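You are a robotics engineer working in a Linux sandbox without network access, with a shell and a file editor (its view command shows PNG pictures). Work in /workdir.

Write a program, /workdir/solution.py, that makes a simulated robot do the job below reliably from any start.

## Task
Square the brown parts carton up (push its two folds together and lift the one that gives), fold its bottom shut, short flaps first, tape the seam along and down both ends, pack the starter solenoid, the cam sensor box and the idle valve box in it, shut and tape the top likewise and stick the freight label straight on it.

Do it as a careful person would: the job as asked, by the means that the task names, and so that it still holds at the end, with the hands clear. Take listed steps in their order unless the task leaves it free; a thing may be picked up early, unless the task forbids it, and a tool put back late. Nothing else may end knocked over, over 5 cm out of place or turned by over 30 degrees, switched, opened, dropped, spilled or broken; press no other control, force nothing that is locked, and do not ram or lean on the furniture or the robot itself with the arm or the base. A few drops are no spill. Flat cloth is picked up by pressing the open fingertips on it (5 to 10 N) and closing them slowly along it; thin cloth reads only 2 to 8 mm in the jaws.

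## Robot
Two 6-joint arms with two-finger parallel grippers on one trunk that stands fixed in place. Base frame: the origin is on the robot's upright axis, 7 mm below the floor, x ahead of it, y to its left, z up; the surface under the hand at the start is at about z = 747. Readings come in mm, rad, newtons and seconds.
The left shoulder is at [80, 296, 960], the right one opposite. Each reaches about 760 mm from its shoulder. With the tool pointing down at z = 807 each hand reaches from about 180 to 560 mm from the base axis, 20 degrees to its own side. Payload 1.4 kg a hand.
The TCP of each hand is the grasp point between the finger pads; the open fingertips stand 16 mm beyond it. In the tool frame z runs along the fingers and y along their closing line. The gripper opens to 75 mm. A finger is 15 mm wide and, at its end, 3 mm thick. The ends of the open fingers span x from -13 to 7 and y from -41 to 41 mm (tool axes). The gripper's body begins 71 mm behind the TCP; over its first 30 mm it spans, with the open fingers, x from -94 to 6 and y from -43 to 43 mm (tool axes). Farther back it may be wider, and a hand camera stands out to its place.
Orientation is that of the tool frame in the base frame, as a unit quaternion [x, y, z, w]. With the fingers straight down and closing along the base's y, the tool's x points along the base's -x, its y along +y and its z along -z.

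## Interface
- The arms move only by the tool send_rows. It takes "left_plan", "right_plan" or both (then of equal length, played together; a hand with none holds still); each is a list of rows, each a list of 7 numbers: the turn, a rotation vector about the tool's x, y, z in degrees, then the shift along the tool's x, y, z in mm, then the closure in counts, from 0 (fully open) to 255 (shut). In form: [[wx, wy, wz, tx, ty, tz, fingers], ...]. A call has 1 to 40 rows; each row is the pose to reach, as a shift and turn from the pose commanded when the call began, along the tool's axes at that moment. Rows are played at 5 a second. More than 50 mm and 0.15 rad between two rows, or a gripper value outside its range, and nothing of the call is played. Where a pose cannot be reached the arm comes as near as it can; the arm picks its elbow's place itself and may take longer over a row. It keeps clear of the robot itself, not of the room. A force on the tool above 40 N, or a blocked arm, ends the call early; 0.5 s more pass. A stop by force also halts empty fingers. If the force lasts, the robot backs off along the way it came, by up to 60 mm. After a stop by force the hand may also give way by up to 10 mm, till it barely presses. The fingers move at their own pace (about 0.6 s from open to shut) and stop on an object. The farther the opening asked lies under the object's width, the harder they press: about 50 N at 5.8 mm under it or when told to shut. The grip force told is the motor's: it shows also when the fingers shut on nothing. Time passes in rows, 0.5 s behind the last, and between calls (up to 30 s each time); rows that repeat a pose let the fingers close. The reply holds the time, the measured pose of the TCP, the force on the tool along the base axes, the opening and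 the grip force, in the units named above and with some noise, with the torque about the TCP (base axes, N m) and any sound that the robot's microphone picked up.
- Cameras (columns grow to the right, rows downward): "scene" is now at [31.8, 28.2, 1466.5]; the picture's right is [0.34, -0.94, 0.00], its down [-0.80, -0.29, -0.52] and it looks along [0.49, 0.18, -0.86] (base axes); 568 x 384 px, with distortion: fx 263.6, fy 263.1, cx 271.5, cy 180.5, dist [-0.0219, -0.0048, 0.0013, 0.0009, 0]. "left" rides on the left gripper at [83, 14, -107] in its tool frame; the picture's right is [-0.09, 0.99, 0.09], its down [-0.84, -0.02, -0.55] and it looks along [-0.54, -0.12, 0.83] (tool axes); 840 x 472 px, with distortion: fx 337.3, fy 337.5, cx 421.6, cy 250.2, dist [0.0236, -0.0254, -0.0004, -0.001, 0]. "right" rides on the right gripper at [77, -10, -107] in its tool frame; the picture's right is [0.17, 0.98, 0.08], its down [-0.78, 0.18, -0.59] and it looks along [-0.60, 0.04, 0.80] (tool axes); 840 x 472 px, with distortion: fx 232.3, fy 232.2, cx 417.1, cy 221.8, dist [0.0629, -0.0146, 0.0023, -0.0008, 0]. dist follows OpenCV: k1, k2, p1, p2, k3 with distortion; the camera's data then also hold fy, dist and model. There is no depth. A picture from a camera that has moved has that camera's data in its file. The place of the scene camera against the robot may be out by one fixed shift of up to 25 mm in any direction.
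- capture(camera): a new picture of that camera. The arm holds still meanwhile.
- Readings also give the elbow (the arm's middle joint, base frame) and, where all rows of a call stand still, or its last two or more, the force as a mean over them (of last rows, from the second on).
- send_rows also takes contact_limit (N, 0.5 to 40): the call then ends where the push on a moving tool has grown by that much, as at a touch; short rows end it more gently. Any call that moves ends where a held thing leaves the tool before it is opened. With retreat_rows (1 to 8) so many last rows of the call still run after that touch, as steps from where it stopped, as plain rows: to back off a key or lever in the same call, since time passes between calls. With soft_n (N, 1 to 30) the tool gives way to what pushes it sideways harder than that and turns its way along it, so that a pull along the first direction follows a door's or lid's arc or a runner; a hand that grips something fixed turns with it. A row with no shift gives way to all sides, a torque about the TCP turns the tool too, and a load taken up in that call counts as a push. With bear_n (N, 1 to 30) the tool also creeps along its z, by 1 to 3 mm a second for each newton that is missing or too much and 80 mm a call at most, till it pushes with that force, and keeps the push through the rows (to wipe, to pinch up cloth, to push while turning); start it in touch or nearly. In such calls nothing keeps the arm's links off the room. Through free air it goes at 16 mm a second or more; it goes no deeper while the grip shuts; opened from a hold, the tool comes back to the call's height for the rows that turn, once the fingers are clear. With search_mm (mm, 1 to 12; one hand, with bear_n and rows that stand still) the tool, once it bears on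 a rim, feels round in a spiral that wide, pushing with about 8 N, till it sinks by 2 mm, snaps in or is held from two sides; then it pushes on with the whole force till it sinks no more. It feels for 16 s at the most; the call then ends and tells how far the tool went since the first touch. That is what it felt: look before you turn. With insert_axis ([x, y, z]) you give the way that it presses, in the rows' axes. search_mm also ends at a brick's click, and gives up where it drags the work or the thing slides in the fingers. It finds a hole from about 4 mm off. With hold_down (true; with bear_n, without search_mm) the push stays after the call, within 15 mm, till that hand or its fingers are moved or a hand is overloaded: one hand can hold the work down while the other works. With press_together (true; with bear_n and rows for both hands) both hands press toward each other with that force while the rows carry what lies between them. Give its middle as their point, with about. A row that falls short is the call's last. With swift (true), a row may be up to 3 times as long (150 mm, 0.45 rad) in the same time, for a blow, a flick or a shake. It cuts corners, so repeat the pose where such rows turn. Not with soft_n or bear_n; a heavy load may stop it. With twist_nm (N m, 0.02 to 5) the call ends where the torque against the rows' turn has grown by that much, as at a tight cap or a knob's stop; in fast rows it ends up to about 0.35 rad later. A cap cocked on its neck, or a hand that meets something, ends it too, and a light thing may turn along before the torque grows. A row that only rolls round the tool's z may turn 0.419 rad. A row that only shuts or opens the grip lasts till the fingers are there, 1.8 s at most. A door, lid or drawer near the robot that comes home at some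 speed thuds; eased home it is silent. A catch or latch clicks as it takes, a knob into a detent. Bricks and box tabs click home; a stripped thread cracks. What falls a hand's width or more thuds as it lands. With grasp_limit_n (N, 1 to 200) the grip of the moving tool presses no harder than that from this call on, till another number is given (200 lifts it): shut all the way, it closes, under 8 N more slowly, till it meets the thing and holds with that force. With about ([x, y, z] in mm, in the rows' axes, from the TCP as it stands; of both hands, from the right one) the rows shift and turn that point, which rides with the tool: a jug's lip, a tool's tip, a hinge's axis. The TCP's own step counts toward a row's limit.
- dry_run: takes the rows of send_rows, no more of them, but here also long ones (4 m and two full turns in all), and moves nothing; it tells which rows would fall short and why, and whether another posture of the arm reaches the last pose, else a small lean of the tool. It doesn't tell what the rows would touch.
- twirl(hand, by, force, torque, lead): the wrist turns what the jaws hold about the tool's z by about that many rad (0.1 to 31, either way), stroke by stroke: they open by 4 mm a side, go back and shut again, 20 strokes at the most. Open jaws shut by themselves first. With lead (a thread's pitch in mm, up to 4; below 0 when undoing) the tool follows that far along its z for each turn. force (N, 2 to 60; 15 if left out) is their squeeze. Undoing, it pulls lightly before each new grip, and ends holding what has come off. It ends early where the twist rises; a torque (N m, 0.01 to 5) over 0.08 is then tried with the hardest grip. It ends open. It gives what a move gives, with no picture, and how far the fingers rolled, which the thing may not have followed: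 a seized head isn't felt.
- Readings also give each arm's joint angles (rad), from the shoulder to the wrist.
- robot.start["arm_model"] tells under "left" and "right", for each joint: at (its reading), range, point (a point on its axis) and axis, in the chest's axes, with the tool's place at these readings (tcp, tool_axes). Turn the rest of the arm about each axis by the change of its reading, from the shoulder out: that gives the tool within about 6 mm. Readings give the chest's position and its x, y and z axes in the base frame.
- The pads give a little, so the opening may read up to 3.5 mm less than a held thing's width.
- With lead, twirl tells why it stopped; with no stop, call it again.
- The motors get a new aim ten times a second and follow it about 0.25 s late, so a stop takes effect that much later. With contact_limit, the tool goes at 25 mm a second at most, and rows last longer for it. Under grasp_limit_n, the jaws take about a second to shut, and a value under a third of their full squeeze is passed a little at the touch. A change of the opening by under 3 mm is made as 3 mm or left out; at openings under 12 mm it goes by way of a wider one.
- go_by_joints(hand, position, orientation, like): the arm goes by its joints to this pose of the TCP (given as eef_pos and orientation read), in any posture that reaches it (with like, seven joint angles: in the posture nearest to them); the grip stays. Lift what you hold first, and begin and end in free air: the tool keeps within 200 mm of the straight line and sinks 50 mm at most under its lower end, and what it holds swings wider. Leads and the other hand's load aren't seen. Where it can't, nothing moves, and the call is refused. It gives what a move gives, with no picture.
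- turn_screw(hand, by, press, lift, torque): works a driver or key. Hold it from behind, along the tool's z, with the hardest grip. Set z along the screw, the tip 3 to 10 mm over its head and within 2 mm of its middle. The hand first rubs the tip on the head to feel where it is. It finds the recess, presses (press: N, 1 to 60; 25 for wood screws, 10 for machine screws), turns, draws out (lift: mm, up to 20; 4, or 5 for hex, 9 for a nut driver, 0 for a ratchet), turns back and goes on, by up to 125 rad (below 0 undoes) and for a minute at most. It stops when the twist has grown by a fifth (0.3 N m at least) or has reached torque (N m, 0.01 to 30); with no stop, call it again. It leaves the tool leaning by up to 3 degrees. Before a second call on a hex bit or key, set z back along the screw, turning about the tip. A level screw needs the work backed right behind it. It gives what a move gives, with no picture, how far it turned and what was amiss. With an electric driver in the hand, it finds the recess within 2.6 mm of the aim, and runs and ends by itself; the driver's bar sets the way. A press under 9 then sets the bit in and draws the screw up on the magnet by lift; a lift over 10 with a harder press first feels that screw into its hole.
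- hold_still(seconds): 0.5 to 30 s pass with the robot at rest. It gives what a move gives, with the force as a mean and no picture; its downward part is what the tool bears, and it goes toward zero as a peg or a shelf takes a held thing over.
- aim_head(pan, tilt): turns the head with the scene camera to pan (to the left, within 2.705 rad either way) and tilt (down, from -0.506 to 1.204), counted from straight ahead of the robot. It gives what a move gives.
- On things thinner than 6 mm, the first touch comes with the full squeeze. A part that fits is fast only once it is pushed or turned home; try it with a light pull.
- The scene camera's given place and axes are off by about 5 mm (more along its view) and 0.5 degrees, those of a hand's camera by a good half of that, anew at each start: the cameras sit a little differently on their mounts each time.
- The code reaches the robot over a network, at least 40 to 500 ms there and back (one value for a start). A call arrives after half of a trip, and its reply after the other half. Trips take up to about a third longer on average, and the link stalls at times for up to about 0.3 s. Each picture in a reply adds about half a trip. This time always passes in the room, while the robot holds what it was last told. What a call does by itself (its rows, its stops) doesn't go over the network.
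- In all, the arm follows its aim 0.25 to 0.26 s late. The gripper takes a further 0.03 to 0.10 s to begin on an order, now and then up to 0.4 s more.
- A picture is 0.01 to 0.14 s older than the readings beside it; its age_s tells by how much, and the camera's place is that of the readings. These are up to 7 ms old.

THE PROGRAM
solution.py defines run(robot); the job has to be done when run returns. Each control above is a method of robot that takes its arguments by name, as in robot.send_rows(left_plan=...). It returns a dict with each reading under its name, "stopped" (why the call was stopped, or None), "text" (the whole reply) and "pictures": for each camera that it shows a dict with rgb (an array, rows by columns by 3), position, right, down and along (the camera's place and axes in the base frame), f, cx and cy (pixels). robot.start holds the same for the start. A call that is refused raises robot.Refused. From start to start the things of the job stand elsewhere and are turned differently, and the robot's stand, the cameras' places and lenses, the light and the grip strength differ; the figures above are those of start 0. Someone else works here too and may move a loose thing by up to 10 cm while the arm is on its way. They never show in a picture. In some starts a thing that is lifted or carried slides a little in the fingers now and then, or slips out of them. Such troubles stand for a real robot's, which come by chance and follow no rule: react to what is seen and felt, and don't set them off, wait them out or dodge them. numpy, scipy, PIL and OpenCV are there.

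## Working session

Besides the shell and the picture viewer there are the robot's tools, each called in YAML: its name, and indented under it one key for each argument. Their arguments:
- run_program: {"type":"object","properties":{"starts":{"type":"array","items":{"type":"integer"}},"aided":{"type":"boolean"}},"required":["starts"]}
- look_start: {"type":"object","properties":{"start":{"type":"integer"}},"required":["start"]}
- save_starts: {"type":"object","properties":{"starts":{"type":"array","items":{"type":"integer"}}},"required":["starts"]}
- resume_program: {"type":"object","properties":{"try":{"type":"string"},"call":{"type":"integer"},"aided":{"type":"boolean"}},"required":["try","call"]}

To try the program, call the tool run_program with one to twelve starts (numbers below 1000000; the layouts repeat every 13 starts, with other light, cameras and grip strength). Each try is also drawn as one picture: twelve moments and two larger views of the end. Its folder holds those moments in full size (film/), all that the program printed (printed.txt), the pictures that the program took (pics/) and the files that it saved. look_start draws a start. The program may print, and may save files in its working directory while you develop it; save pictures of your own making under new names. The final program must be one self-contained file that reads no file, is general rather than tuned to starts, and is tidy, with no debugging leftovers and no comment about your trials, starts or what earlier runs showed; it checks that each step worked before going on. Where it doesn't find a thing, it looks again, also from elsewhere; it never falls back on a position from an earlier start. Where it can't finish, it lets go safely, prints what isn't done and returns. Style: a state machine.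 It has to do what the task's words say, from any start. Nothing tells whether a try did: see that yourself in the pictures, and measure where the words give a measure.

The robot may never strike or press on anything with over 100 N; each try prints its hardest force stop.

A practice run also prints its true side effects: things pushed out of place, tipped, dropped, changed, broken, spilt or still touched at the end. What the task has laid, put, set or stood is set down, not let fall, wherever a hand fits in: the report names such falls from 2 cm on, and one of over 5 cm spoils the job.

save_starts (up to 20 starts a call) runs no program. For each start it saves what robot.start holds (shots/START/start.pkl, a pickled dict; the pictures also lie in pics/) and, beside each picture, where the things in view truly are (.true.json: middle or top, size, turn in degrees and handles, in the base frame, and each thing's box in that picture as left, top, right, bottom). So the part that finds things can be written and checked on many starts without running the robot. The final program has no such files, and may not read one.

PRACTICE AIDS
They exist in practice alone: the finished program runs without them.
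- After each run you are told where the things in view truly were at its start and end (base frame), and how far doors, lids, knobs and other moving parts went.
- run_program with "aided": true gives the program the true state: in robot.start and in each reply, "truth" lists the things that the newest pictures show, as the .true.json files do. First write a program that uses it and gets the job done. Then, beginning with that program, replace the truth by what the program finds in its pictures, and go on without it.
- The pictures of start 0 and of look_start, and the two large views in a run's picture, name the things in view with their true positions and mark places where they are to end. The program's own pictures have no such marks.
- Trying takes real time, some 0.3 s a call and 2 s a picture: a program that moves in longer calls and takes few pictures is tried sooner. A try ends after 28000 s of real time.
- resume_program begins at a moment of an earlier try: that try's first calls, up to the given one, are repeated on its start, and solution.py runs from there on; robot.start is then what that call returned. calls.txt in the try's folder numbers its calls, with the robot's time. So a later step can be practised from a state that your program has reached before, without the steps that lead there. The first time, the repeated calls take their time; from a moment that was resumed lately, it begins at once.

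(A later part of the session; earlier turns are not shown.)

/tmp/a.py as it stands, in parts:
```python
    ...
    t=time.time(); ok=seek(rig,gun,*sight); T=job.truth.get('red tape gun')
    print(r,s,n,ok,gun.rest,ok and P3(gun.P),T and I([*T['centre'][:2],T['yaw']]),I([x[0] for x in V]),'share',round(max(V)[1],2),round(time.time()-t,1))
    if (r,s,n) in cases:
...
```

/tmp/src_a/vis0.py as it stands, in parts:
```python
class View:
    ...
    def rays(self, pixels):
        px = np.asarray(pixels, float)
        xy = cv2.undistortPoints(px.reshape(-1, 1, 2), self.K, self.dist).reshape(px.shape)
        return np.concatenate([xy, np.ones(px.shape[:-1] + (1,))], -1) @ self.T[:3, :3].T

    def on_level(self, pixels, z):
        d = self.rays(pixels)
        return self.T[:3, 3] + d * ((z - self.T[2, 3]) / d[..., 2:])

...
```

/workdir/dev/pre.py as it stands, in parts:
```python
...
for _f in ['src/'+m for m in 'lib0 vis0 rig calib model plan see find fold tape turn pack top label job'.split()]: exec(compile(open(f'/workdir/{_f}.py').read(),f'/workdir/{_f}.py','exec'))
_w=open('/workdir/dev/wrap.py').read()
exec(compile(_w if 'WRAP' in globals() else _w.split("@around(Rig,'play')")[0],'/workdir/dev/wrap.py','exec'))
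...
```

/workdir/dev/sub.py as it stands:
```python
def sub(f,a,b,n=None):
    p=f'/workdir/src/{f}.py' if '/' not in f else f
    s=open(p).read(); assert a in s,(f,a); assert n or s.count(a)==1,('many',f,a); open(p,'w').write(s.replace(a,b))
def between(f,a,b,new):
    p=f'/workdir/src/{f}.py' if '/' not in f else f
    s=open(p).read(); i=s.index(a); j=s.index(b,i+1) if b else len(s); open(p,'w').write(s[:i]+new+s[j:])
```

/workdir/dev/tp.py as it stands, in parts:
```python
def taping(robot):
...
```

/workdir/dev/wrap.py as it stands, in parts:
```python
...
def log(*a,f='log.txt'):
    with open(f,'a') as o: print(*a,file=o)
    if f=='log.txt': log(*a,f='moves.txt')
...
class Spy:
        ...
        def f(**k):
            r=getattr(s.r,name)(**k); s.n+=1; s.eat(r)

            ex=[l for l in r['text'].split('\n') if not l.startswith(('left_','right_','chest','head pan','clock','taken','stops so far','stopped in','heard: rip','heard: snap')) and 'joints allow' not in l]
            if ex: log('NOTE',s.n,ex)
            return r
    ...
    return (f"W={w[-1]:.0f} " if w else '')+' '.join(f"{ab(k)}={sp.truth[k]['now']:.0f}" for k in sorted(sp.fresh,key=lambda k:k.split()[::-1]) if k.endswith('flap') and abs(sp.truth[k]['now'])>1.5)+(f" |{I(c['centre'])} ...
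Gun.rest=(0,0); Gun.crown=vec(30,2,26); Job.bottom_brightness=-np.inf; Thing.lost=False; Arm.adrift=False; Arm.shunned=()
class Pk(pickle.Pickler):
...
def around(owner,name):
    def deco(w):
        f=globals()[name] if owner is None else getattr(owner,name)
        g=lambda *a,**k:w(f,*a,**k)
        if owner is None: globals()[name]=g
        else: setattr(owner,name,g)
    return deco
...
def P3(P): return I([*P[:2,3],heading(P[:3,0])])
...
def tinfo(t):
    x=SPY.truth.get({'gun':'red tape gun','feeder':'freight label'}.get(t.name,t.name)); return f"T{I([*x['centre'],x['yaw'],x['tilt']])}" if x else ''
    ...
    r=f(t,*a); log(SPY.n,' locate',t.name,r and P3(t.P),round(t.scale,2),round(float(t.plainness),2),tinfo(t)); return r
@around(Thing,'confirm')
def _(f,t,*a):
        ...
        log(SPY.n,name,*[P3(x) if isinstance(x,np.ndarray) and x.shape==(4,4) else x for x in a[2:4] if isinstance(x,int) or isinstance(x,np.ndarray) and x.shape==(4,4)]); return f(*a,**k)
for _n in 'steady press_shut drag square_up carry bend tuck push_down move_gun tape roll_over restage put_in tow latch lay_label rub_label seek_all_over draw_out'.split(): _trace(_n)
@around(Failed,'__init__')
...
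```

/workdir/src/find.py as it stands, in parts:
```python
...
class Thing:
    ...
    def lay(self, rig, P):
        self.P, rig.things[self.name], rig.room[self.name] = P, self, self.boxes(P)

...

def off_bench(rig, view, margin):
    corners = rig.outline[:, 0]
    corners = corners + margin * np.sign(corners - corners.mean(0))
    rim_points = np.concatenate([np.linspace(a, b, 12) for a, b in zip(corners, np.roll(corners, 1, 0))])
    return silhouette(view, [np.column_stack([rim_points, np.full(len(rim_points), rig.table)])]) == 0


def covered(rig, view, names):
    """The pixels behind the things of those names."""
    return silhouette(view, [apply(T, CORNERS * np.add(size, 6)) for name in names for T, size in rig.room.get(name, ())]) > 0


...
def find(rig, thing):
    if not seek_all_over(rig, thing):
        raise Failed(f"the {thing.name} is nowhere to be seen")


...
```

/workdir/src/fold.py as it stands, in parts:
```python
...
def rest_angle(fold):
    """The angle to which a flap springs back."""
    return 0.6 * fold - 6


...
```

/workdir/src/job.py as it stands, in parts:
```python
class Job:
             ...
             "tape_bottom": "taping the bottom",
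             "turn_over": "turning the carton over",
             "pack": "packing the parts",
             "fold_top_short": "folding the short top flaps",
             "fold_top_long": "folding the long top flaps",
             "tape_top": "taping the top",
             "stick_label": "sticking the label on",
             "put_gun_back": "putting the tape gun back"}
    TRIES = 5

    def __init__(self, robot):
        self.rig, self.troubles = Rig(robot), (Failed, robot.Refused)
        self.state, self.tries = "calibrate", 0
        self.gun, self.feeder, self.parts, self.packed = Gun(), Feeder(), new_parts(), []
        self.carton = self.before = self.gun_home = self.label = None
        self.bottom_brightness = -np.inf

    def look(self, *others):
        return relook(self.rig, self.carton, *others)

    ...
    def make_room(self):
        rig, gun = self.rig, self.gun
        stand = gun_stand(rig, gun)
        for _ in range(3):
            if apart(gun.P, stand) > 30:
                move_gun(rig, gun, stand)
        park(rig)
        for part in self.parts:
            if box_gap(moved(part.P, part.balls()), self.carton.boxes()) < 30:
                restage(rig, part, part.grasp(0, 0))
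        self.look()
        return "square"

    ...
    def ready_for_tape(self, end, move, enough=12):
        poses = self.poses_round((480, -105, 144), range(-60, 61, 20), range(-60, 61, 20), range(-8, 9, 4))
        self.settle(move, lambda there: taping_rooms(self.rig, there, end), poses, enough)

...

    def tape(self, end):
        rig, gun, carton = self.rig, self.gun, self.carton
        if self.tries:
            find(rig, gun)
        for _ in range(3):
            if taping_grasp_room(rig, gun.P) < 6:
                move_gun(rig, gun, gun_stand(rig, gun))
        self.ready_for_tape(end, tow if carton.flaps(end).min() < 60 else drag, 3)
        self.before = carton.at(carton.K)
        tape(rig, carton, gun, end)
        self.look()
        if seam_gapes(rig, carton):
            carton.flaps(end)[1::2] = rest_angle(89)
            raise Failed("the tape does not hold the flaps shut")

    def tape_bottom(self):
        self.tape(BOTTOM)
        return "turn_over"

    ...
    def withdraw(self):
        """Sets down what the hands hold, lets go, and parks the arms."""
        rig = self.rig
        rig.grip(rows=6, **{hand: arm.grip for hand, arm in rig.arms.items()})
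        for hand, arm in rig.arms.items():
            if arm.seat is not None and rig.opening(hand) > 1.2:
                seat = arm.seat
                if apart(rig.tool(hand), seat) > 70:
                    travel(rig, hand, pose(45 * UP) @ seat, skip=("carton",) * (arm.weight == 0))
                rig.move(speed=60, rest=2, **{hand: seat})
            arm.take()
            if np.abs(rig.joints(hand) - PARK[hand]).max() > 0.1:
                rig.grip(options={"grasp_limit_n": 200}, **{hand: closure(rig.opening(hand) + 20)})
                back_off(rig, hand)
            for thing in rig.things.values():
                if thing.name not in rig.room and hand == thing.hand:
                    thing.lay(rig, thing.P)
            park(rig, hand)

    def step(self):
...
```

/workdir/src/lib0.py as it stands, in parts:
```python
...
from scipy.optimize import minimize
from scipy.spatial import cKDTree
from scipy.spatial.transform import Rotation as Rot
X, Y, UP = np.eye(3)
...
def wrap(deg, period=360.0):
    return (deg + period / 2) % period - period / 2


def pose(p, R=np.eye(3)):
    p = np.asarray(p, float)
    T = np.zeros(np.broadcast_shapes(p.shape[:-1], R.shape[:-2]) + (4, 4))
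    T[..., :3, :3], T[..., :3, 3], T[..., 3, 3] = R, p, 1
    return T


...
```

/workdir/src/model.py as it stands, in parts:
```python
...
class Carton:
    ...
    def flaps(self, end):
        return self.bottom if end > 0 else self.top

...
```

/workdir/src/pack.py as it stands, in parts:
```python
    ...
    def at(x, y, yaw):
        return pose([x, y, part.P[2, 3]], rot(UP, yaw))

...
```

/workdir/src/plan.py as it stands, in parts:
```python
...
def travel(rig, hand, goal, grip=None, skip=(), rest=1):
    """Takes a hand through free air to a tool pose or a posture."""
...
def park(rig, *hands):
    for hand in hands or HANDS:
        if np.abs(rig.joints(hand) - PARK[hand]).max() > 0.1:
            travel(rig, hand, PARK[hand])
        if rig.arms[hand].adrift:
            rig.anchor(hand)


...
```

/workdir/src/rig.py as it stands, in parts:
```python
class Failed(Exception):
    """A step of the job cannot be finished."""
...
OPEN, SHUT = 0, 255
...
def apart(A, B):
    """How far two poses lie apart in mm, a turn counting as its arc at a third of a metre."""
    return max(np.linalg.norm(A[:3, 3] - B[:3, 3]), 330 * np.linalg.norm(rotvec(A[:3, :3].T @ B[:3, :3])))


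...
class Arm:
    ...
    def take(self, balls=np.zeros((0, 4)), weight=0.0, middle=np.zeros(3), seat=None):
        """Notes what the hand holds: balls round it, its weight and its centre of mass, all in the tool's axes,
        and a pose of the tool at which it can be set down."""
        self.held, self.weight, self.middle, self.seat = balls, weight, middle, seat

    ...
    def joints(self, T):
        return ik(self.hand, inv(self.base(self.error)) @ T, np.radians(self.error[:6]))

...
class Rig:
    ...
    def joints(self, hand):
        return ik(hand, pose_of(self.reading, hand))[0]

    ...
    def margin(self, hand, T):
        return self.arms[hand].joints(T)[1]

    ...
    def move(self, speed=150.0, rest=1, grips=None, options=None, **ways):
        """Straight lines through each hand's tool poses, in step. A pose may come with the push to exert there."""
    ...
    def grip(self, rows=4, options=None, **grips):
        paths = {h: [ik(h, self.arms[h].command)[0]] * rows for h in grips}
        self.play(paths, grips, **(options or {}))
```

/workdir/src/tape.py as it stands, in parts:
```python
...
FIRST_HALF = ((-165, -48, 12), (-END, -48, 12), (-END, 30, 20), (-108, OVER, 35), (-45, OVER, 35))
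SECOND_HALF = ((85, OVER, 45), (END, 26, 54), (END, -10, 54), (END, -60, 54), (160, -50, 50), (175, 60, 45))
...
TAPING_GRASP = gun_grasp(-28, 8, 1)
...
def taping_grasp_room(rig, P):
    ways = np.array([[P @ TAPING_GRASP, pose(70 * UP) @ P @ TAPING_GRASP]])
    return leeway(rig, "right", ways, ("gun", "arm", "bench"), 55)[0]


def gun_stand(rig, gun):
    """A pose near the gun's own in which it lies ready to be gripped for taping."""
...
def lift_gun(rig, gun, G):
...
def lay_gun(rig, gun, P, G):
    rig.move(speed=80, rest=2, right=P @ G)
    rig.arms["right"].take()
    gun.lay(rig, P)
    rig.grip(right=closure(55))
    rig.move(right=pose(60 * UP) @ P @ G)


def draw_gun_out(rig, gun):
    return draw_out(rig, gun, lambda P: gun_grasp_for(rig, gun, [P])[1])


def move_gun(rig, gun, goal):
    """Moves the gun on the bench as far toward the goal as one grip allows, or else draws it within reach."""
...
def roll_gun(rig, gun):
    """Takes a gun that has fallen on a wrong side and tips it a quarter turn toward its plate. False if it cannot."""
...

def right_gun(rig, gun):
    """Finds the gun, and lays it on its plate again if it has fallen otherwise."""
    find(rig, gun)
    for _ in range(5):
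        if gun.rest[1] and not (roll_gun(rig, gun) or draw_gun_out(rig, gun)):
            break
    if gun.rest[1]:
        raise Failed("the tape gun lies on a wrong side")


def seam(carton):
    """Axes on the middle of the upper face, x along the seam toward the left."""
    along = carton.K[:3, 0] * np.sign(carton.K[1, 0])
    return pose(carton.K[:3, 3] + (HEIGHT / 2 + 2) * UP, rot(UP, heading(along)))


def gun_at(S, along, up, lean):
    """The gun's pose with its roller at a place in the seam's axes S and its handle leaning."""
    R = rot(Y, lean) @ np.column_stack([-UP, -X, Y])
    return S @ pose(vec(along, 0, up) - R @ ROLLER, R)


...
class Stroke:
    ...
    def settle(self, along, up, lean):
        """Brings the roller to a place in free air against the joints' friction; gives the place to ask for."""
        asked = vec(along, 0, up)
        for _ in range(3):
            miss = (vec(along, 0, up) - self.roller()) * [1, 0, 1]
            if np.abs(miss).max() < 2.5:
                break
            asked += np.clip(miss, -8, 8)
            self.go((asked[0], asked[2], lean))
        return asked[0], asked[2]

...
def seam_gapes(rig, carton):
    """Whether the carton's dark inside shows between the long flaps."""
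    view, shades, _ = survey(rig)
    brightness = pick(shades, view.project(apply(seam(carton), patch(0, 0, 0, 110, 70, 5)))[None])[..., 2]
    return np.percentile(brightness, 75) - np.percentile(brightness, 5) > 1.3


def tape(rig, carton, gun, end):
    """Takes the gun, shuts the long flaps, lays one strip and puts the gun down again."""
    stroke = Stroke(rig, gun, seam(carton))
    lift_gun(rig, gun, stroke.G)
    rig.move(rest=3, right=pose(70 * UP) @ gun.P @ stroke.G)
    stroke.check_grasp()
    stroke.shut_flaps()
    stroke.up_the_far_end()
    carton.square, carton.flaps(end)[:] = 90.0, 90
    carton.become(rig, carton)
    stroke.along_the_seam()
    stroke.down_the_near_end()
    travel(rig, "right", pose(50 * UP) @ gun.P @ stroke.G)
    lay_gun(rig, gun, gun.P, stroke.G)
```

```bash
cd /workdir && python3 - <<'E'
exec(open('/workdir/dev/sub.py').read())
between('find','def off_bench(rig, view, margin):','def covered(','''def off_bench(rig, view, margin):
    """The pixels that look past the bench by more than the margin."""
    outline = rig.outline[:, 0]
    sides = ConvexHull(outline + margin * np.sign(outline - outline.mean(0))).equations
    pixels = np.stack(np.meshgrid(np.arange(1.5, view.w, 4), np.arange(1.5, view.h, 4)), -1)
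    beyond = (view.on_level(pixels, rig.table)[..., :2] @ sides[:, :2].T + sides[:, 2]).max(-1) > 0
    return cv2.resize((beyond | (view.rays(pixels)[..., 2] >= 0)).astype(np.uint8), (view.w, view.h)) > 0


''')
sub('lib0','from scipy.spatial import cKDTree','from scipy.spatial import ConvexHull, cKDTree')
sub('tape','''    """Takes the gun, shuts the long flaps, lays one strip and puts the gun down again."""''','''    """Takes the gun, shuts the long flaps and lays one strip. Gives the grasp by which the gun is still held."""''')
sub('tape','''    travel(rig, "right", pose(50 * UP) @ gun.P @ stroke.G)
    lay_gun(rig, gun, gun.P, stroke.G)
''','''    return stroke.G
''')
between('tape','def right_gun(rig, gun):','def seam(carton):','''def right_gun(rig, gun):
    """Finds the gun if it has got lost, and lays it on its plate again if it has fallen otherwise."""
    if gun.lost:
        find(rig, gun)
    for _ in range(5):
        if gun.rest[1] and not (roll_gun(rig, gun) or draw_gun_out(rig, gun)):
            break
    if gun.rest[1]:
        raise Failed("the tape gun lies on a wrong side")


def ready_gun(rig, gun):
    """Sees to it that the gun lies out of the carton's way, ready to be gripped for taping."""
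    right_gun(rig, gun)
    for _ in range(5):
        if taping_grasp_room(rig, gun.P) < 6 or gun.P[1, 3] > -430:
            move_gun(rig, gun, gun_stand(rig, gun))
    park(rig)


''')
between('job','    def tape(self, end):','    def tape_bottom(self):','''    def tape(self, end):
        rig, gun, carton = self.rig, self.gun, self.carton
        ready_gun(rig, gun)
        if self.taped != end:
            self.ready_for_tape(end, tow if carton.flaps(end).min() < 60 else drag, 3)
            self.before = carton.at(carton.K)
            G = tape(rig, carton, gun, end)
            self.taped = end
            travel(rig, "right", pose(50 * UP) @ gun.P @ G)
            lay_gun(rig, gun, gun.P, G)
        self.look()
        if carton.flaps(end).min() < 60 or seam_gapes(rig, carton):
            carton.flaps(end)[1::2], self.taped = rest_angle(89), None
            raise Failed("the tape does not hold the flaps shut")

''')
sub('job','self.carton = self.before = self.gun_home = self.label = None','self.carton = self.before = self.gun_home = self.taped = self.label = None')
sub('job','''        for _ in range(3):
            if apart(gun.P, self.gun_home) > 30:
''','''        right_gun(rig, gun)
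        for _ in range(5):
            if apart(gun.P, self.gun_home) > 30:
''')
sub('job','''        stand = gun_stand(rig, gun)
        for _ in range(3):
            if apart(gun.P, stand) > 30:''','''        right_gun(rig, gun)
        stand = gun_stand(rig, gun)
        for _ in range(5):
            if apart(gun.P, stand) > 30:''')
sub('job','''                if thing.name not in rig.room and hand == thing.hand:
                    thing.lay(rig, thing.P)
''','''                if thing.name not in rig.room and hand == thing.hand:
                    thing.lay(rig, thing.P)
                    thing.lost = True
''')
sub('job','TRIES = 5','TRIES = 6')
E
sed -n '/^def relook/,/^def reach_for/p' src/find.py; sed -i 's/,I(\[x\[0\] for x in V\])//' /tmp/a.py; python3 /tmp/a.py | head -14; cat src/pack.py | sed -n '/^def fetch/,$p'
```

```text
def relook(rig, carton, *others):
    """Parks the arms and brings the carton and the things up to date. Of other shapes that the carton may have,
    the one that fits best is taken; gives its number, 0 for the expected one."""
    park(rig)
    view, shades, arms = sight = survey(rig)
    found = card_map(rig, *sight)
    fits = [fit_carton(found, shape) for shape in (carton, *others)]
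    if max(share for _, share in fits) < 0.7:
        wide = [fit_carton(found, search_carton(rig, found, shape, 200, 48)) for shape in (carton, *others)]
        fits = [max(pair, key=lambda fit: fit[1]) for pair in zip(fits, wide)]
    fits = [fit_carton(found, shape) for shape, _ in fits]
    best = int(np.argmax([share + 0.05 * (k == 0) for k, (_, share) in enumerate(fits)]))
    if fits[best][1] < 0.5:
        raise Failed("the carton does not look as it should")
    carton.become(rig, fits[best][0])
    rig.card_seen = found[1]
    for thing in list(rig.things.values()):
        likely = np.where(arms | covered(rig, view, ["carton"]), np.nan, thing.paint(shades))
        if thing.turns and thing.presence(view, likely) < 0.75 * thing.plainness:
            near = silhouette(view, [apply(T, CORNERS * np.add(size, (300, 300, 0))) for T, size in thing.boxes(thing.P)])
            seek(rig, thing, view, shades, arms | (near == 0))
    return best


def reach_for_carton(rig, hand, T, grip):
83 6 192 True (20.8, -90) [708 -310 174] [711 -308 176] share 0.25 1.2
92 6 194 True (20.8, -90) [710 -312 175] [711 -308 176] share 0.87 1.3
92 6 196 True (20.8, -90) [711 -311 175] [711 -308 176] share 0.99 1.2
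84 44 231 True (20.8, -180) [765 -543 78] [770 -537 82] share 0.63 1.1
91 44 233 True (20.8, -180) [764 -547 79] [767 -538 81] share 0.73 1.3
91 44 235 True (20.8, -180) [764 -549 78] [766 -538 81] share 0.45 1.2
99 83 220 True (0, 0) [475 -636 42] [488 -635 41] share 0.79 1.0
99 79 231 True (0, 0) [319 -544 19] [319 -539 18] share 0.92 1.0
93 66 46 True (0, 0) [408 -537 17] [402 -538 16] share 0.91 1.1
93 67 46 False (0, 0) False [241 -475 2] share 0.15 1.0
93 68 46 True (0, 0) [459 -455 57] [463 -455 56] share 0.79 1.1
93 69 46 True (0, 0) [529 -543 -33] [532 -547 -34] share 0.83 1.0
93 70 46 True (0, 0) [474 -530 -39] [481 -535 -39] share 0.65 1.0
93 74 46 True (0, 0) [381 -547 1] [375 -544 1] share 0.81 1.1
def fetch(rig, part, G, held):
    """Takes a last look at a part, grips it with the tool at G and lifts it; it then sits in the hand as `held`."""
    P = pick_room(rig, part, part.P, G[None])[1][0]
    travel(rig, "left", pose(85 * UP) @ P @ G, closure(part.gape), rest=3)
    part.confirm(rig, "left")
    way_round = turn(UP, 180 * (part.P[:3, 0] @ P[:3, 0] < 0))
    if apart(part.P @ way_round, P) > 130:
        raise Failed(f"the {part.name} lies otherwise than it seemed to")
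    P, part.lost = part.P @ way_round, True
    descend(rig, "left", P @ G)
    rig.grip(rows=7, options={"grasp_limit_n": part.squeeze}, left=SHUT)
    check_held(rig, part)
    part.hold(rig, "left", way_round @ held)
    try:
        rig.move(speed=60, left=pose(50 * UP) @ P @ G)
    except Slipped:
        rig.grip(rows=7, left=SHUT)
        check_held(rig, part)
        rig.move(speed=60, left=pose(50 * UP) @ P @ G)
        rig.anchor("left")
    check_held(rig, part)


def let_go(rig, hand, gap):
    """Lets what the hand holds bear on what is under it, and opens by that much."""
    rig.arms[hand].take()
    rig.move(speed=60, rest=2, **{hand: pushing(rig.aim(hand), -0.5 * UP)})
    rig.grip(rows=3, options={"grasp_limit_n": 200}, **{hand: closure(rig.opening(hand) + gap)})


def restaging_grasps(rig, part):
    """The best grasps of a part where it lies, how it then sits in the hand, and the room that each leaves."""
    along, tilt, lean, deeper = np.reshape(np.meshgrid(vec(-24, 0, 24) / part.weight, range(-50, 51, 10), range(-16, 17, 8), (0, 0.6)),
                                           (4, -1))
    G, held = part.grasp(along, tilt, lean, deeper), part.grasp(along, tilt, 0, deeper)
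    sure = 24 - np.abs(lean) - 0.06 * part.weight * np.abs(tilt - 20) - 0.2 * np.abs(along) + 8 * deeper
    taken = np.minimum(pick_room(rig, part, part.P, G)[0] + 0.2 * sure - 3, sure)
    keep = np.argsort(-taken)[:50]
    return G[keep], held[keep], taken[keep]


def restage(rig, part, wanted):
    """Sets a part down anew, where the grasp `wanted` can take it. A part that is hemmed in is drawn out first."""
    G, held, taken = restaging_grasps(rig, part)
    plain = part.grasp(np.zeros(5), np.arange(-40, 41, 20))
    if taken[0] < 9 and draw_out(rig, part, lambda P: pick_room(rig, part, P, plain)[0].max()):
        G, held, taken = restaging_grasps(rig, part)

    def at(x, y, yaw):
        return pose([x, y, part.P[2, 3]], rot(UP, yaw))

    def rooms(place):
        yield footing(rig, part.boxes(at(*place)), (part.name,)) - 20
        yield on_bench(rig, *place[:2]) - 40
        yield pick_room(rig, part, at(*place), wanted[None])[0][0] - 8
        yield np.minimum(taken, pick_room(rig, part, at(*place), held)[0]).max()

    places = places_round(vec(400, 210, heading(part.P[:3, 0])), range(-120, 121, 30), range(-120, 181, 30), range(-90, 90, 30))
    place, room = roomiest(places, rooms, min(18, taken.max()))
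    if room <= 0:
        raise Failed(f"the {part.name} is out of reach")
    laid, P = pick_room(rig, part, at(*place), held)
    k = np.argmax(np.minimum(taken, laid))
    way_round = inv(part.P) @ pick_room(rig, part, part.P, G)[1][k]
    fetch(rig, part, G[k], held[k])
    travel(rig, "left", pose(40 * UP) @ P[k] @ held[k], rest=0)
    rig.move(speed=70, left=P[k] @ held[k])
    part.lay(rig, P[k] @ way_round)
    part.lost = False
    let_go(rig, "left", 30)
    rig.move(left=pose(60 * UP) @ P[k] @ held[k])


def put_in(rig, carton, part, G, way):
    """Takes a part down the way to its seat in the carton; from then on its pose counts from the carton's floor."""
    try:
        fetch(rig, part, G, G)
        travel(rig, "left", way[-1])
        rig.move(speed=70, rest=2, left=list(way[-2::-1]))
        if (rig.tool("left") - way[0])[2, 3] > 14:
            rig.move(speed=90, left=list(way[2:]))
            raise Failed(f"the {part.name} does not go down into the carton")
    except Failed:
        over_carton = (np.abs((inv(carton.K) @ rig.tool("left"))[:2, 3]) < [LENGTH / 2, WIDTH / 2]).all()
        if rig.opening("left") > 15 or not over_carton:
            raise
    P = rig.tool("left") @ inv(G)
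    part.P = inv(floor_of(rig, carton)) @ pose([*P[:2, 3], rig.table + 2 * CARD + part.size[2] / 2], rot(UP, heading(P[:3, 0])))
    del rig.things[part.name]
    let_go(rig, "left", 11)
    rig.move(speed=90, left=[*way[1:][way[1:, 2, 3] > rig.aim("left")[2, 3]], way[-1]])
```

```bash
cd /workdir && sed -i 's/^Gun.rest=(0,0);/Job.taped=None; Gun.rest=(0,0);/; s/seek_all_over draw_out/seek_all_over roll_gun draw_out/' dev/wrap.py && python3 - <<'E'
s=open('/workdir/dev/wrap.py').read()
s=s.replace("@around(Thing,'confirm')","""@around(Gun,'locate')
def _(f,t,*a):
    r=f(t,*a)
    if t.rest[1]: log(SPY.n,' fallen',r,t.rest,P3(t.P),tinfo(t))
    return r
@around(Thing,'confirm')""")
open('/workdir/dev/wrap.py','w').write(s)
E
cat > dev/x_drop.py <<'E'
def main(job):
    rig,gun=job.rig,job.gun; arm=rig.arms['right']; job.look()
    def recover():
        for k in range(4):
            try:
                job.withdraw(); job.look(); ready_gun(rig,gun); log('@@ RECOVERED',k,SPY.n); return True
            except job.troubles as e: log('@@ trouble',e)
    for place,share in DROPS:
        try:
            lift_gun(rig,gun,TAPING_GRASP); rig.move(right=pose(70*UP)@gun.P@TAPING_GRASP)
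            a=rig.joints('right'); b=arm.joints(gun_at(seam(job.carton),*(FIRST_HALF[0],SECOND_HALF[-1])[place])@TAPING_GRASP)[0]
            travel(rig,'right',a+share*(b-a)); rig.grip(right=OPEN); arm.take(); rig.grip(right=SHUT); log('@@ DROP',SPY.n,place,share)
        except job.troubles as e: log('@@ trouble',e)
        if not recover(): return
E
echo "DROPS=[(0,.4),(0,.55),(1,.25),(0,.65),(0,.5),(0,.75),(0,.85)]" > /tmp/d.py; ls runs/099_start85/ck_* | sed -n 12,22p | xargs -n1 basename | xargs; grep "^== .*tape_bottom" runs/099_start8[4-7]/log.txt
```

```text
ck_157.pkl ck_167.pkl ck_173.pkl ck_183.pkl ck_189.pkl ck_231.pkl ck_232.pkl ck_241.pkl ck_251.pkl ck_252.pkl ck_264.pkl
runs/099_start84/log.txt:== 190 tape_bottom 0 414 s cpu 29
runs/099_start85/log.txt:== 189 tape_bottom 0 468 s cpu 30
runs/099_start86/log.txt:== 191 tape_bottom 0 418 s cpu 31
runs/099_start87/log.txt:== 201 tape_bottom 0 476 s cpu 48
```

```bash
cd /workdir && ./mk runs/099_start85/ck_189.pkl /tmp/d.py dev/x_drop.py
```

```text
(no output)
```

resume_program:
  try: "099_start85"
  call: 189
  aided: true

```text
start 85: the program ran to its end; ended at 1040 s after 199 calls; force stops 0; side effects: none; picture: runs/100_start85/film.png
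truly, at the start (base frame, mm): brown parts carton middle [504.0, -144.0, 750.0], turned -112.0 degrees; starter solenoid middle [422.0, 299.0, 772.0], turned 122.0 degrees; brown parts carton inside top [463.0, -127.0, 831.0], turned -112.0 degrees; cam sensor box middle [339.0, 111.0, 769.0], turned 102.0 degrees; idle valve box middle [445.0, 78.0, 774.0], turned -4.0 degrees; freight label middle [569.0, 213.0, 823.0], turned -103.0 degrees; brown parts carton front bottom flap middle [420.0, -110.0, 750.0], turned to 0.0 degrees (shut 90.0, open 0.0); brown parts carton back bottom flap middle [360.0, -258.0, 759.0], turned to 0.0 degrees (shut 90.0, open 0.0); brown parts carton left bottom flap middle [436.0, -79.0, 756.0], turned to 0.0 degrees (shut 90.0, open 0.0); brown parts carton right bottom flap middle [351.0, -292.0, 753.0], turned to -0.0 degrees (shut 90.0, open 0.0); brown parts carton back wall middle [445.0, -292.0, 759.0], turned to 178.0 degrees (shut 90.0, open 0.0); brown parts carton left wall middle [517.0, -111.0, 756.0], turned to 2.0 degrees (shut 90.0, open 0.0); brown parts carton front top flap middle [589.0, -178.0, 750.0], turned to 0.0 degrees (shut 90.0, open 0.0); brown parts carton back top flap middle [530.0, -326.0, 759.0], turned to 0.0 degrees (shut 90.0, open 0.0); brown parts carton left top flap middle [599.0, -144.0, 756.0], turned to 0.0 degrees (shut 90.0, open 0.0); red tape gun middle [454.0, -516.0, 777.0], turned 42.0 degrees
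truly, at the end (base frame, mm): brown parts carton middle [533.0, -40.0, 879.0], turned 147.0 degrees; starter solenoid middle [422.0, 299.0, 772.0], turned 122.0 degrees; brown parts carton inside top [488.0, -109.0, 924.0], turned 147.0 degrees; cam sensor box middle [339.0, 111.0, 769.0], turned 102.0 degrees; idle valve box middle [445.0, 78.0, 774.0], turned -4.0 degrees; freight label middle [569.0, 213.0, 823.0], turned -103.0 degrees; red tape gun middle [373.0, -382.0, 835.0], turned 166.0 degrees; brown parts carton back wall middle [438.0, -173.0, 879.0], turned to 92.4 degrees (shut 90.0, open 0.0); brown parts carton back top flap middle [438.0, -173.0, 788.0], turned to 1.2 degrees (shut 90.0, open 0.0); brown parts carton left wall middle [583.0, -171.0, 879.0], turned to 87.6 degrees (shut 90.0, open 0.0); brown parts carton back bottom flap middle [452.0, -151.0, 961.0], turned to 41.7 degrees (shut 90.0, open 0.0); brown parts carton left top flap middle [583.0, -171.0, 792.0], turned to 0.0 degrees (shut 90.0, open 0.0); brown parts carton left bottom flap middle [550.0, -147.0, 927.0], turned to 88.7 degrees (shut 90.0, open 0.0); brown parts carton right bottom flap middle [420.0, -66.0, 927.0], turned to 88.6 degrees (shut 90.0, open 0.0); brown parts carton front bottom flap middle [516.0, -65.0, 958.0], turned to 47.4 degrees (shut 90.0, open 0.0); brown parts carton right wall middle [387.0, -43.0, 879.0], turned to 87.6 degrees (shut 90.0, open 0.0)
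truly, parts that move: brown parts carton front bottom flap turns from 90 (shut) to 0 (open) degrees: 0 at the start, -0.1 to 88.5 on the way, 47.4 at the end; brown parts carton back bottom flap turns from 90 (shut) to 0 (open) degrees: 0 at the start, -2.6 to 85.4 on the way, 41.7 at the end; brown parts carton left bottom flap turns from 90 (shut) to 0 (open) degrees: 0 at the start, -5.6 to 155.6 on the way, 88.7 at the end; brown parts carton right bottom flap turns from 90 (shut) to 0 (open) degrees: -0 at the start, -0 to 156.1 on the way, 88.6 at the end; brown parts carton back wall turns from 90 (shut) to 0 (open) degrees: 178 at the start, 45 to 178 on the way, 92.4 at the end; brown parts carton left wall turns from 90 (shut) to 0 (open) degrees: 2 at the start, 2 to 135 on the way, 87.6 at the end; brown parts carton front top flap turns from 90 (shut) to 0 (open) degrees: 0 at the start, 0 to 2.9 on the way, 1 at the end; brown parts carton back top flap turns from 90 (shut) to 0 (open) degrees: 0 at the start, -0.2 to 1.4 on the way, 1.2 at the end
```

```bash
cd /workdir && cut -c1-150 runs/100_start85/log.txt | grep -v "seek_all_over"
```

```text
190  seen 0 [485 -103 147] d [0 0 0] 85 [88 47 88 48] [89] |  |[532 -42 879] y146 t90
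192  confirm gun [400 -600 16] [403 -601 17] 1.0 0.79 T[407 -599 777 16 0]
@@ DROP 198 0 0.4
203  locate gun [629 -568 107] 1.0 0.83 T[627 -567 777 105 0]
203  seen 0 [485 -103 147] d [0 0 0] 85 [88 47 88 48] [94] |  |[532 -42 879] y146 t90
203  place gun_stand [430 -570 32] -70
203 move_gun [430 -570 32]
203 draw_out
203  place draw_out [-120 40 0] 22
208  locate gun [512 -528 107] 1.0 0.84 T[509 -527 777 106 0]
208  place gun_stand [430 -570 40] 19
208 move_gun [430 -570 40]
210  confirm gun [512 -528 107] [513 -530 105] 1.0 0.65 T[509 -527 777 106 0]
@@ RECOVERED 0 217
219  confirm gun [430 -570 40] [431 -575 38] 1.0 0.77 T[434 -571 777 38 0]
!! 223 a move ended early, stopped in row 5 (right hand): the held thing left the tool @ check_arrival<travel<main<run
@@ trouble a move ended early, stopped in row 5 (right hand): the held thing left the tool
230  locate gun [530 -554 28] 1.0 0.9 T[536 -554 777 27 0]
230  seen 0 [485 -103 147] d [0 0 0] 85 [88 47 88 48] [95] |  |[532 -42 879] y146 t90
@@ RECOVERED 0 230
232  confirm gun [530 -554 28] [532 -557 28] 1.0 0.77 T[536 -554 777 27 0]
@@ DROP 238 1 0.25
243  locate gun [641 -374 120] 1.0 0.61 T[638 -372 777 119 0]
243  seen 0 [485 -103 147] d [0 0 0] 85 [88 47 88 48] [95] |  |[532 -42 879] y146 t90
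243  place gun_stand [490 -570 16] -45
243 move_gun [490 -570 16]
243 draw_out
243  place draw_out [-120 -40 0] 22
248  locate gun [553 -410 109] 1.0 0.62 T[551 -408 777 108 0]
248  place gun_stand [430 -570 40] 17
248 move_gun [430 -570 40]
250  confirm gun [553 -410 109] [555 -410 108] 1.0 0.68 T[551 -408 777 108 0]
@@ RECOVERED 0 257
259  confirm gun [430 -570 40] [431 -575 40] 1.0 0.74 T[433 -571 777 40 0]
@@ DROP 265 0 0.65
270  locate gun False 1.0 0.62 T[656 -360 797 145 90]
270  fallen True (20.8, -90) [662 -359 145] T[656 -360 797 145 90]
270  seen 0 [486 -102 147] d [1 1 0] 85 [88 47 88 48] [0] |  |[533 -40 879] y147 t90
270 roll_gun
270 draw_out
270  place draw_out [-240 0 0] 20
275  locate gun False 1.0 nan T[510 -407 775 76 176]
275  fallen True (20.8, -180) [502 -407 75] T[510 -407 775 76 176]
275 roll_gun
275  place roll_gun [520 -480 -40] 16
277  confirm gun [502 -407 75] [502 -410 76] 1.0 0 T[507 -407 775 76 176]
!! 279 something is in the right hand's way @ descend<lift_gun<roll_gun<right_gun
@@ trouble something is in the right hand's way
284  seen 0 [486 -102 147] d [0 0 0] 85 [88 47 88 48] [87] |  |[533 -40 879] y147 t90
284 roll_gun
284  place roll_gun [560 -480 -40] 16
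286  confirm gun [502 -410 76] [504 -407 76] 1.0 0 T[506 -407 775 76 176]
295  locate gun [470 -428 126] 1.0 0.64 T[564 -491 799 -31 90]
295  fallen True (20.8, -90) [556 -483 -30] T[564 -491 799 -31 90]
295 roll_gun
295  place roll_gun [520 -480 0] 26
297  confirm gun [556 -483 -30] [543 -478 -31] 1.0 0 T[560 -489 797 -31 90]
306  locate gun [533 -479 -24] 1.0 0.86 T[538 -485 777 -24 0]
306  place gun_stand [430 -570 32] 22
306 move_gun [430 -570 32]
308  confirm gun [533 -479 -24] [532 -482 -25] 1.0 0.65 T[538 -485 777 -24 0]
@@ RECOVERED 1 315
317  confirm gun [430 -570 32] [432 -572 32] 1.0 0.78 T[436 -568 777 32 0]
@@ DROP 323 0 0.5
328  locate gun False 1.0 0.86 T[630 -492 797 138 90]
328  fallen True (20.8, -90) [633 -492 139] T[630 -492 797 138 90]
328  seen 0 [486 -102 147] d [0 0 0] 85 [88 47 88 48] [58] |  |[533 -40 879] y147 t90
328 roll_gun
328 draw_out
328  place draw_out [-240 80 0] 22
333  locate gun False 1.0 0.62 T[650 -521 797 137 90]
333  fallen True (20.8, -90) [652 -520 138] T[650 -521 797 137 90]
333 roll_gun
333 draw_out
333  place draw_out [-240 120 0] 21
338  locate gun [791 -630 -52] 1.0 0.78 T[585 -464 835 144 90]
338  fallen True (-7, 90) [604 -477 142] T[585 -464 835 144 90]
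338 roll_gun
338 draw_out
338  place draw_out [-200 40 0] 21
343  locate gun [504 -555 -60] 1.0 0.72 T[366 -412 835 145 90]
343  fallen True (20.8, -90) [377 -426 135] T[366 -412 835 145 90]
343 roll_gun
343  place roll_gun [560 -480 -80] 13
!! 345 the gun is no longer where it was @ confirm<lift_gun<roll_gun<right_gun
345  confirm gun [377 -426 135] [377 -426 135] 1.0 0 T[369 -411 835 152 90]
@@ trouble the gun is no longer where it was
350  locate gun [455 -574 -71] 1.0 0.78 T[339 -414 835 128 90]
350  fallen True (-7, 90) [349 -426 128] T[339 -414 835 128 90]
350  seen 0 [486 -102 147] d [0 0 0] 85 [88 47 88 48] [33] |  |[533 -40 879] y147 t90
350 roll_gun
350  place roll_gun [520 -520 40] 25
352  confirm gun [349 -426 128] [335 -407 145] 1.0 0 T[346 -413 835 145 90]
!! 354 the fingers missed the tape gun's handle @ lift_gun<roll_gun<right_gun<ready_gun
@@ trouble the fingers missed the tape gun's handle
359  locate gun False 1.0 0.62 T[446 -428 797 165 90]
359  fallen True (20.8, -90) [453 -424 165] T[446 -428 797 165 90]
359  seen 0 [486 -102 147] d [0 0 0] 85 [88 47 88 48] [57] |  |[533 -40 879] y147 t90
359 roll_gun
359 draw_out
359  place draw_out [-80 0 0] 22
364  locate gun False 1.0 nan T[457 -430 797 165 90]
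364  fallen True (20.8, -90) [464 -428 165] T[457 -430 797 165 90]
364 roll_gun
364 draw_out
364  place draw_out [-80 0 0] 22
369  locate gun False 1.0 0.74 T[467 -432 797 166 90]
369  fallen True (20.8, -90) [474 -430 166] T[467 -432 797 166 90]
369 roll_gun
369 draw_out
369  place draw_out [-80 0 0] 20
374  locate gun False 1.0 0.73 T[480 -435 797 167 90]
374  fallen True (20.8, -90) [487 -433 167] T[480 -435 797 167 90]
374 roll_gun
374 draw_out
374  place draw_out [-80 40 0] 19
379  locate gun [535 -492 150] 1.0 0.7 T[429 -423 825 166 90]
379  fallen True (20.8, -90) [441 -436 148] T[429 -423 825 166 90]
379 roll_gun
379 draw_out
379  place draw_out [-40 40 0] 22
384  locate gun [521 -493 -46] 1.0 0.74 T[373 -382 835 166 90]
384  fallen True (20.8, -90) [385 -401 144] T[373 -382 835 166 90]
!! 384 the tape gun lies on a wrong side @ right_gun<ready_gun<recover<main
@@ trouble the tape gun lies on a wrong side
386  seen 0 [487 -102 147] d [0 0 0] 84 [88 47 88 48] [96] |  |[533 -40 879] y147 t90
386 roll_gun
386  place roll_gun [560 -480 -80] 13
!! 388 the gun is no longer where it was @ confirm<lift_gun<roll_gun<right_gun
388  confirm gun [385 -401 144] [385 -401 144] 1.0 0 T[373 -382 835 166 90]
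@@ trouble the gun is no longer where it was
```

```bash
cd /workdir && ls && wc -l src/*.py && cat mk && cat dev/sum.sh
```

```text
b
crop
dev
last
mk
pics
runs
shots
show2
solution.py
src
start0
    99 src/calib.py
   462 src/find.py
   346 src/fold.py
   306 src/job.py
    70 src/label.py
   146 src/lib0.py
   116 src/model.py
   154 src/pack.py
   161 src/plan.py
   222 src/rig.py
   183 src/see.py
   363 src/tape.py
    81 src/top.py
    73 src/turn.py
    53 src/vis0.py
  2835 total
#!/usr/bin/env python3
"""mk [final] [ck.pkl] [X=val ...] [extra.py]"""
import sys,base64
M='lib0 vis0 rig calib model plan see find fold tape turn pack top label job'.split()
s='\n\n'.join(open(f'/workdir/src/{m}.py').read().strip('\n')+'\n' for m in M)
if 'final' not in sys.argv:
    s+='\n\n'+open('/workdir/dev/wrap.py').read()
    for a in sys.argv[1:]:
        if a.endswith('.pkl'): s+='CK=%r\n'%base64.b64encode(open(a,'rb').read()).decode()
        elif a.endswith('.py'): s+=open(a).read()
        else: k,v=a.split('='); s+=f'{k}={v if v.isdigit() else repr(v)}\n'
open('/workdir/solution.py','w').write(s); compile(s,'solution.py','exec')
for d in runs/$1_start*; do echo "-- ${d##*start}"; grep -E '^!!|^NOTE|^END|CRASH' $d/log.txt | grep -v 'left the tool @ check_arrival<tuck' | sed 's/a move ended early, //; s/check_arrival<//' | cut -c1-190 | head -${2:-8}; done
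```

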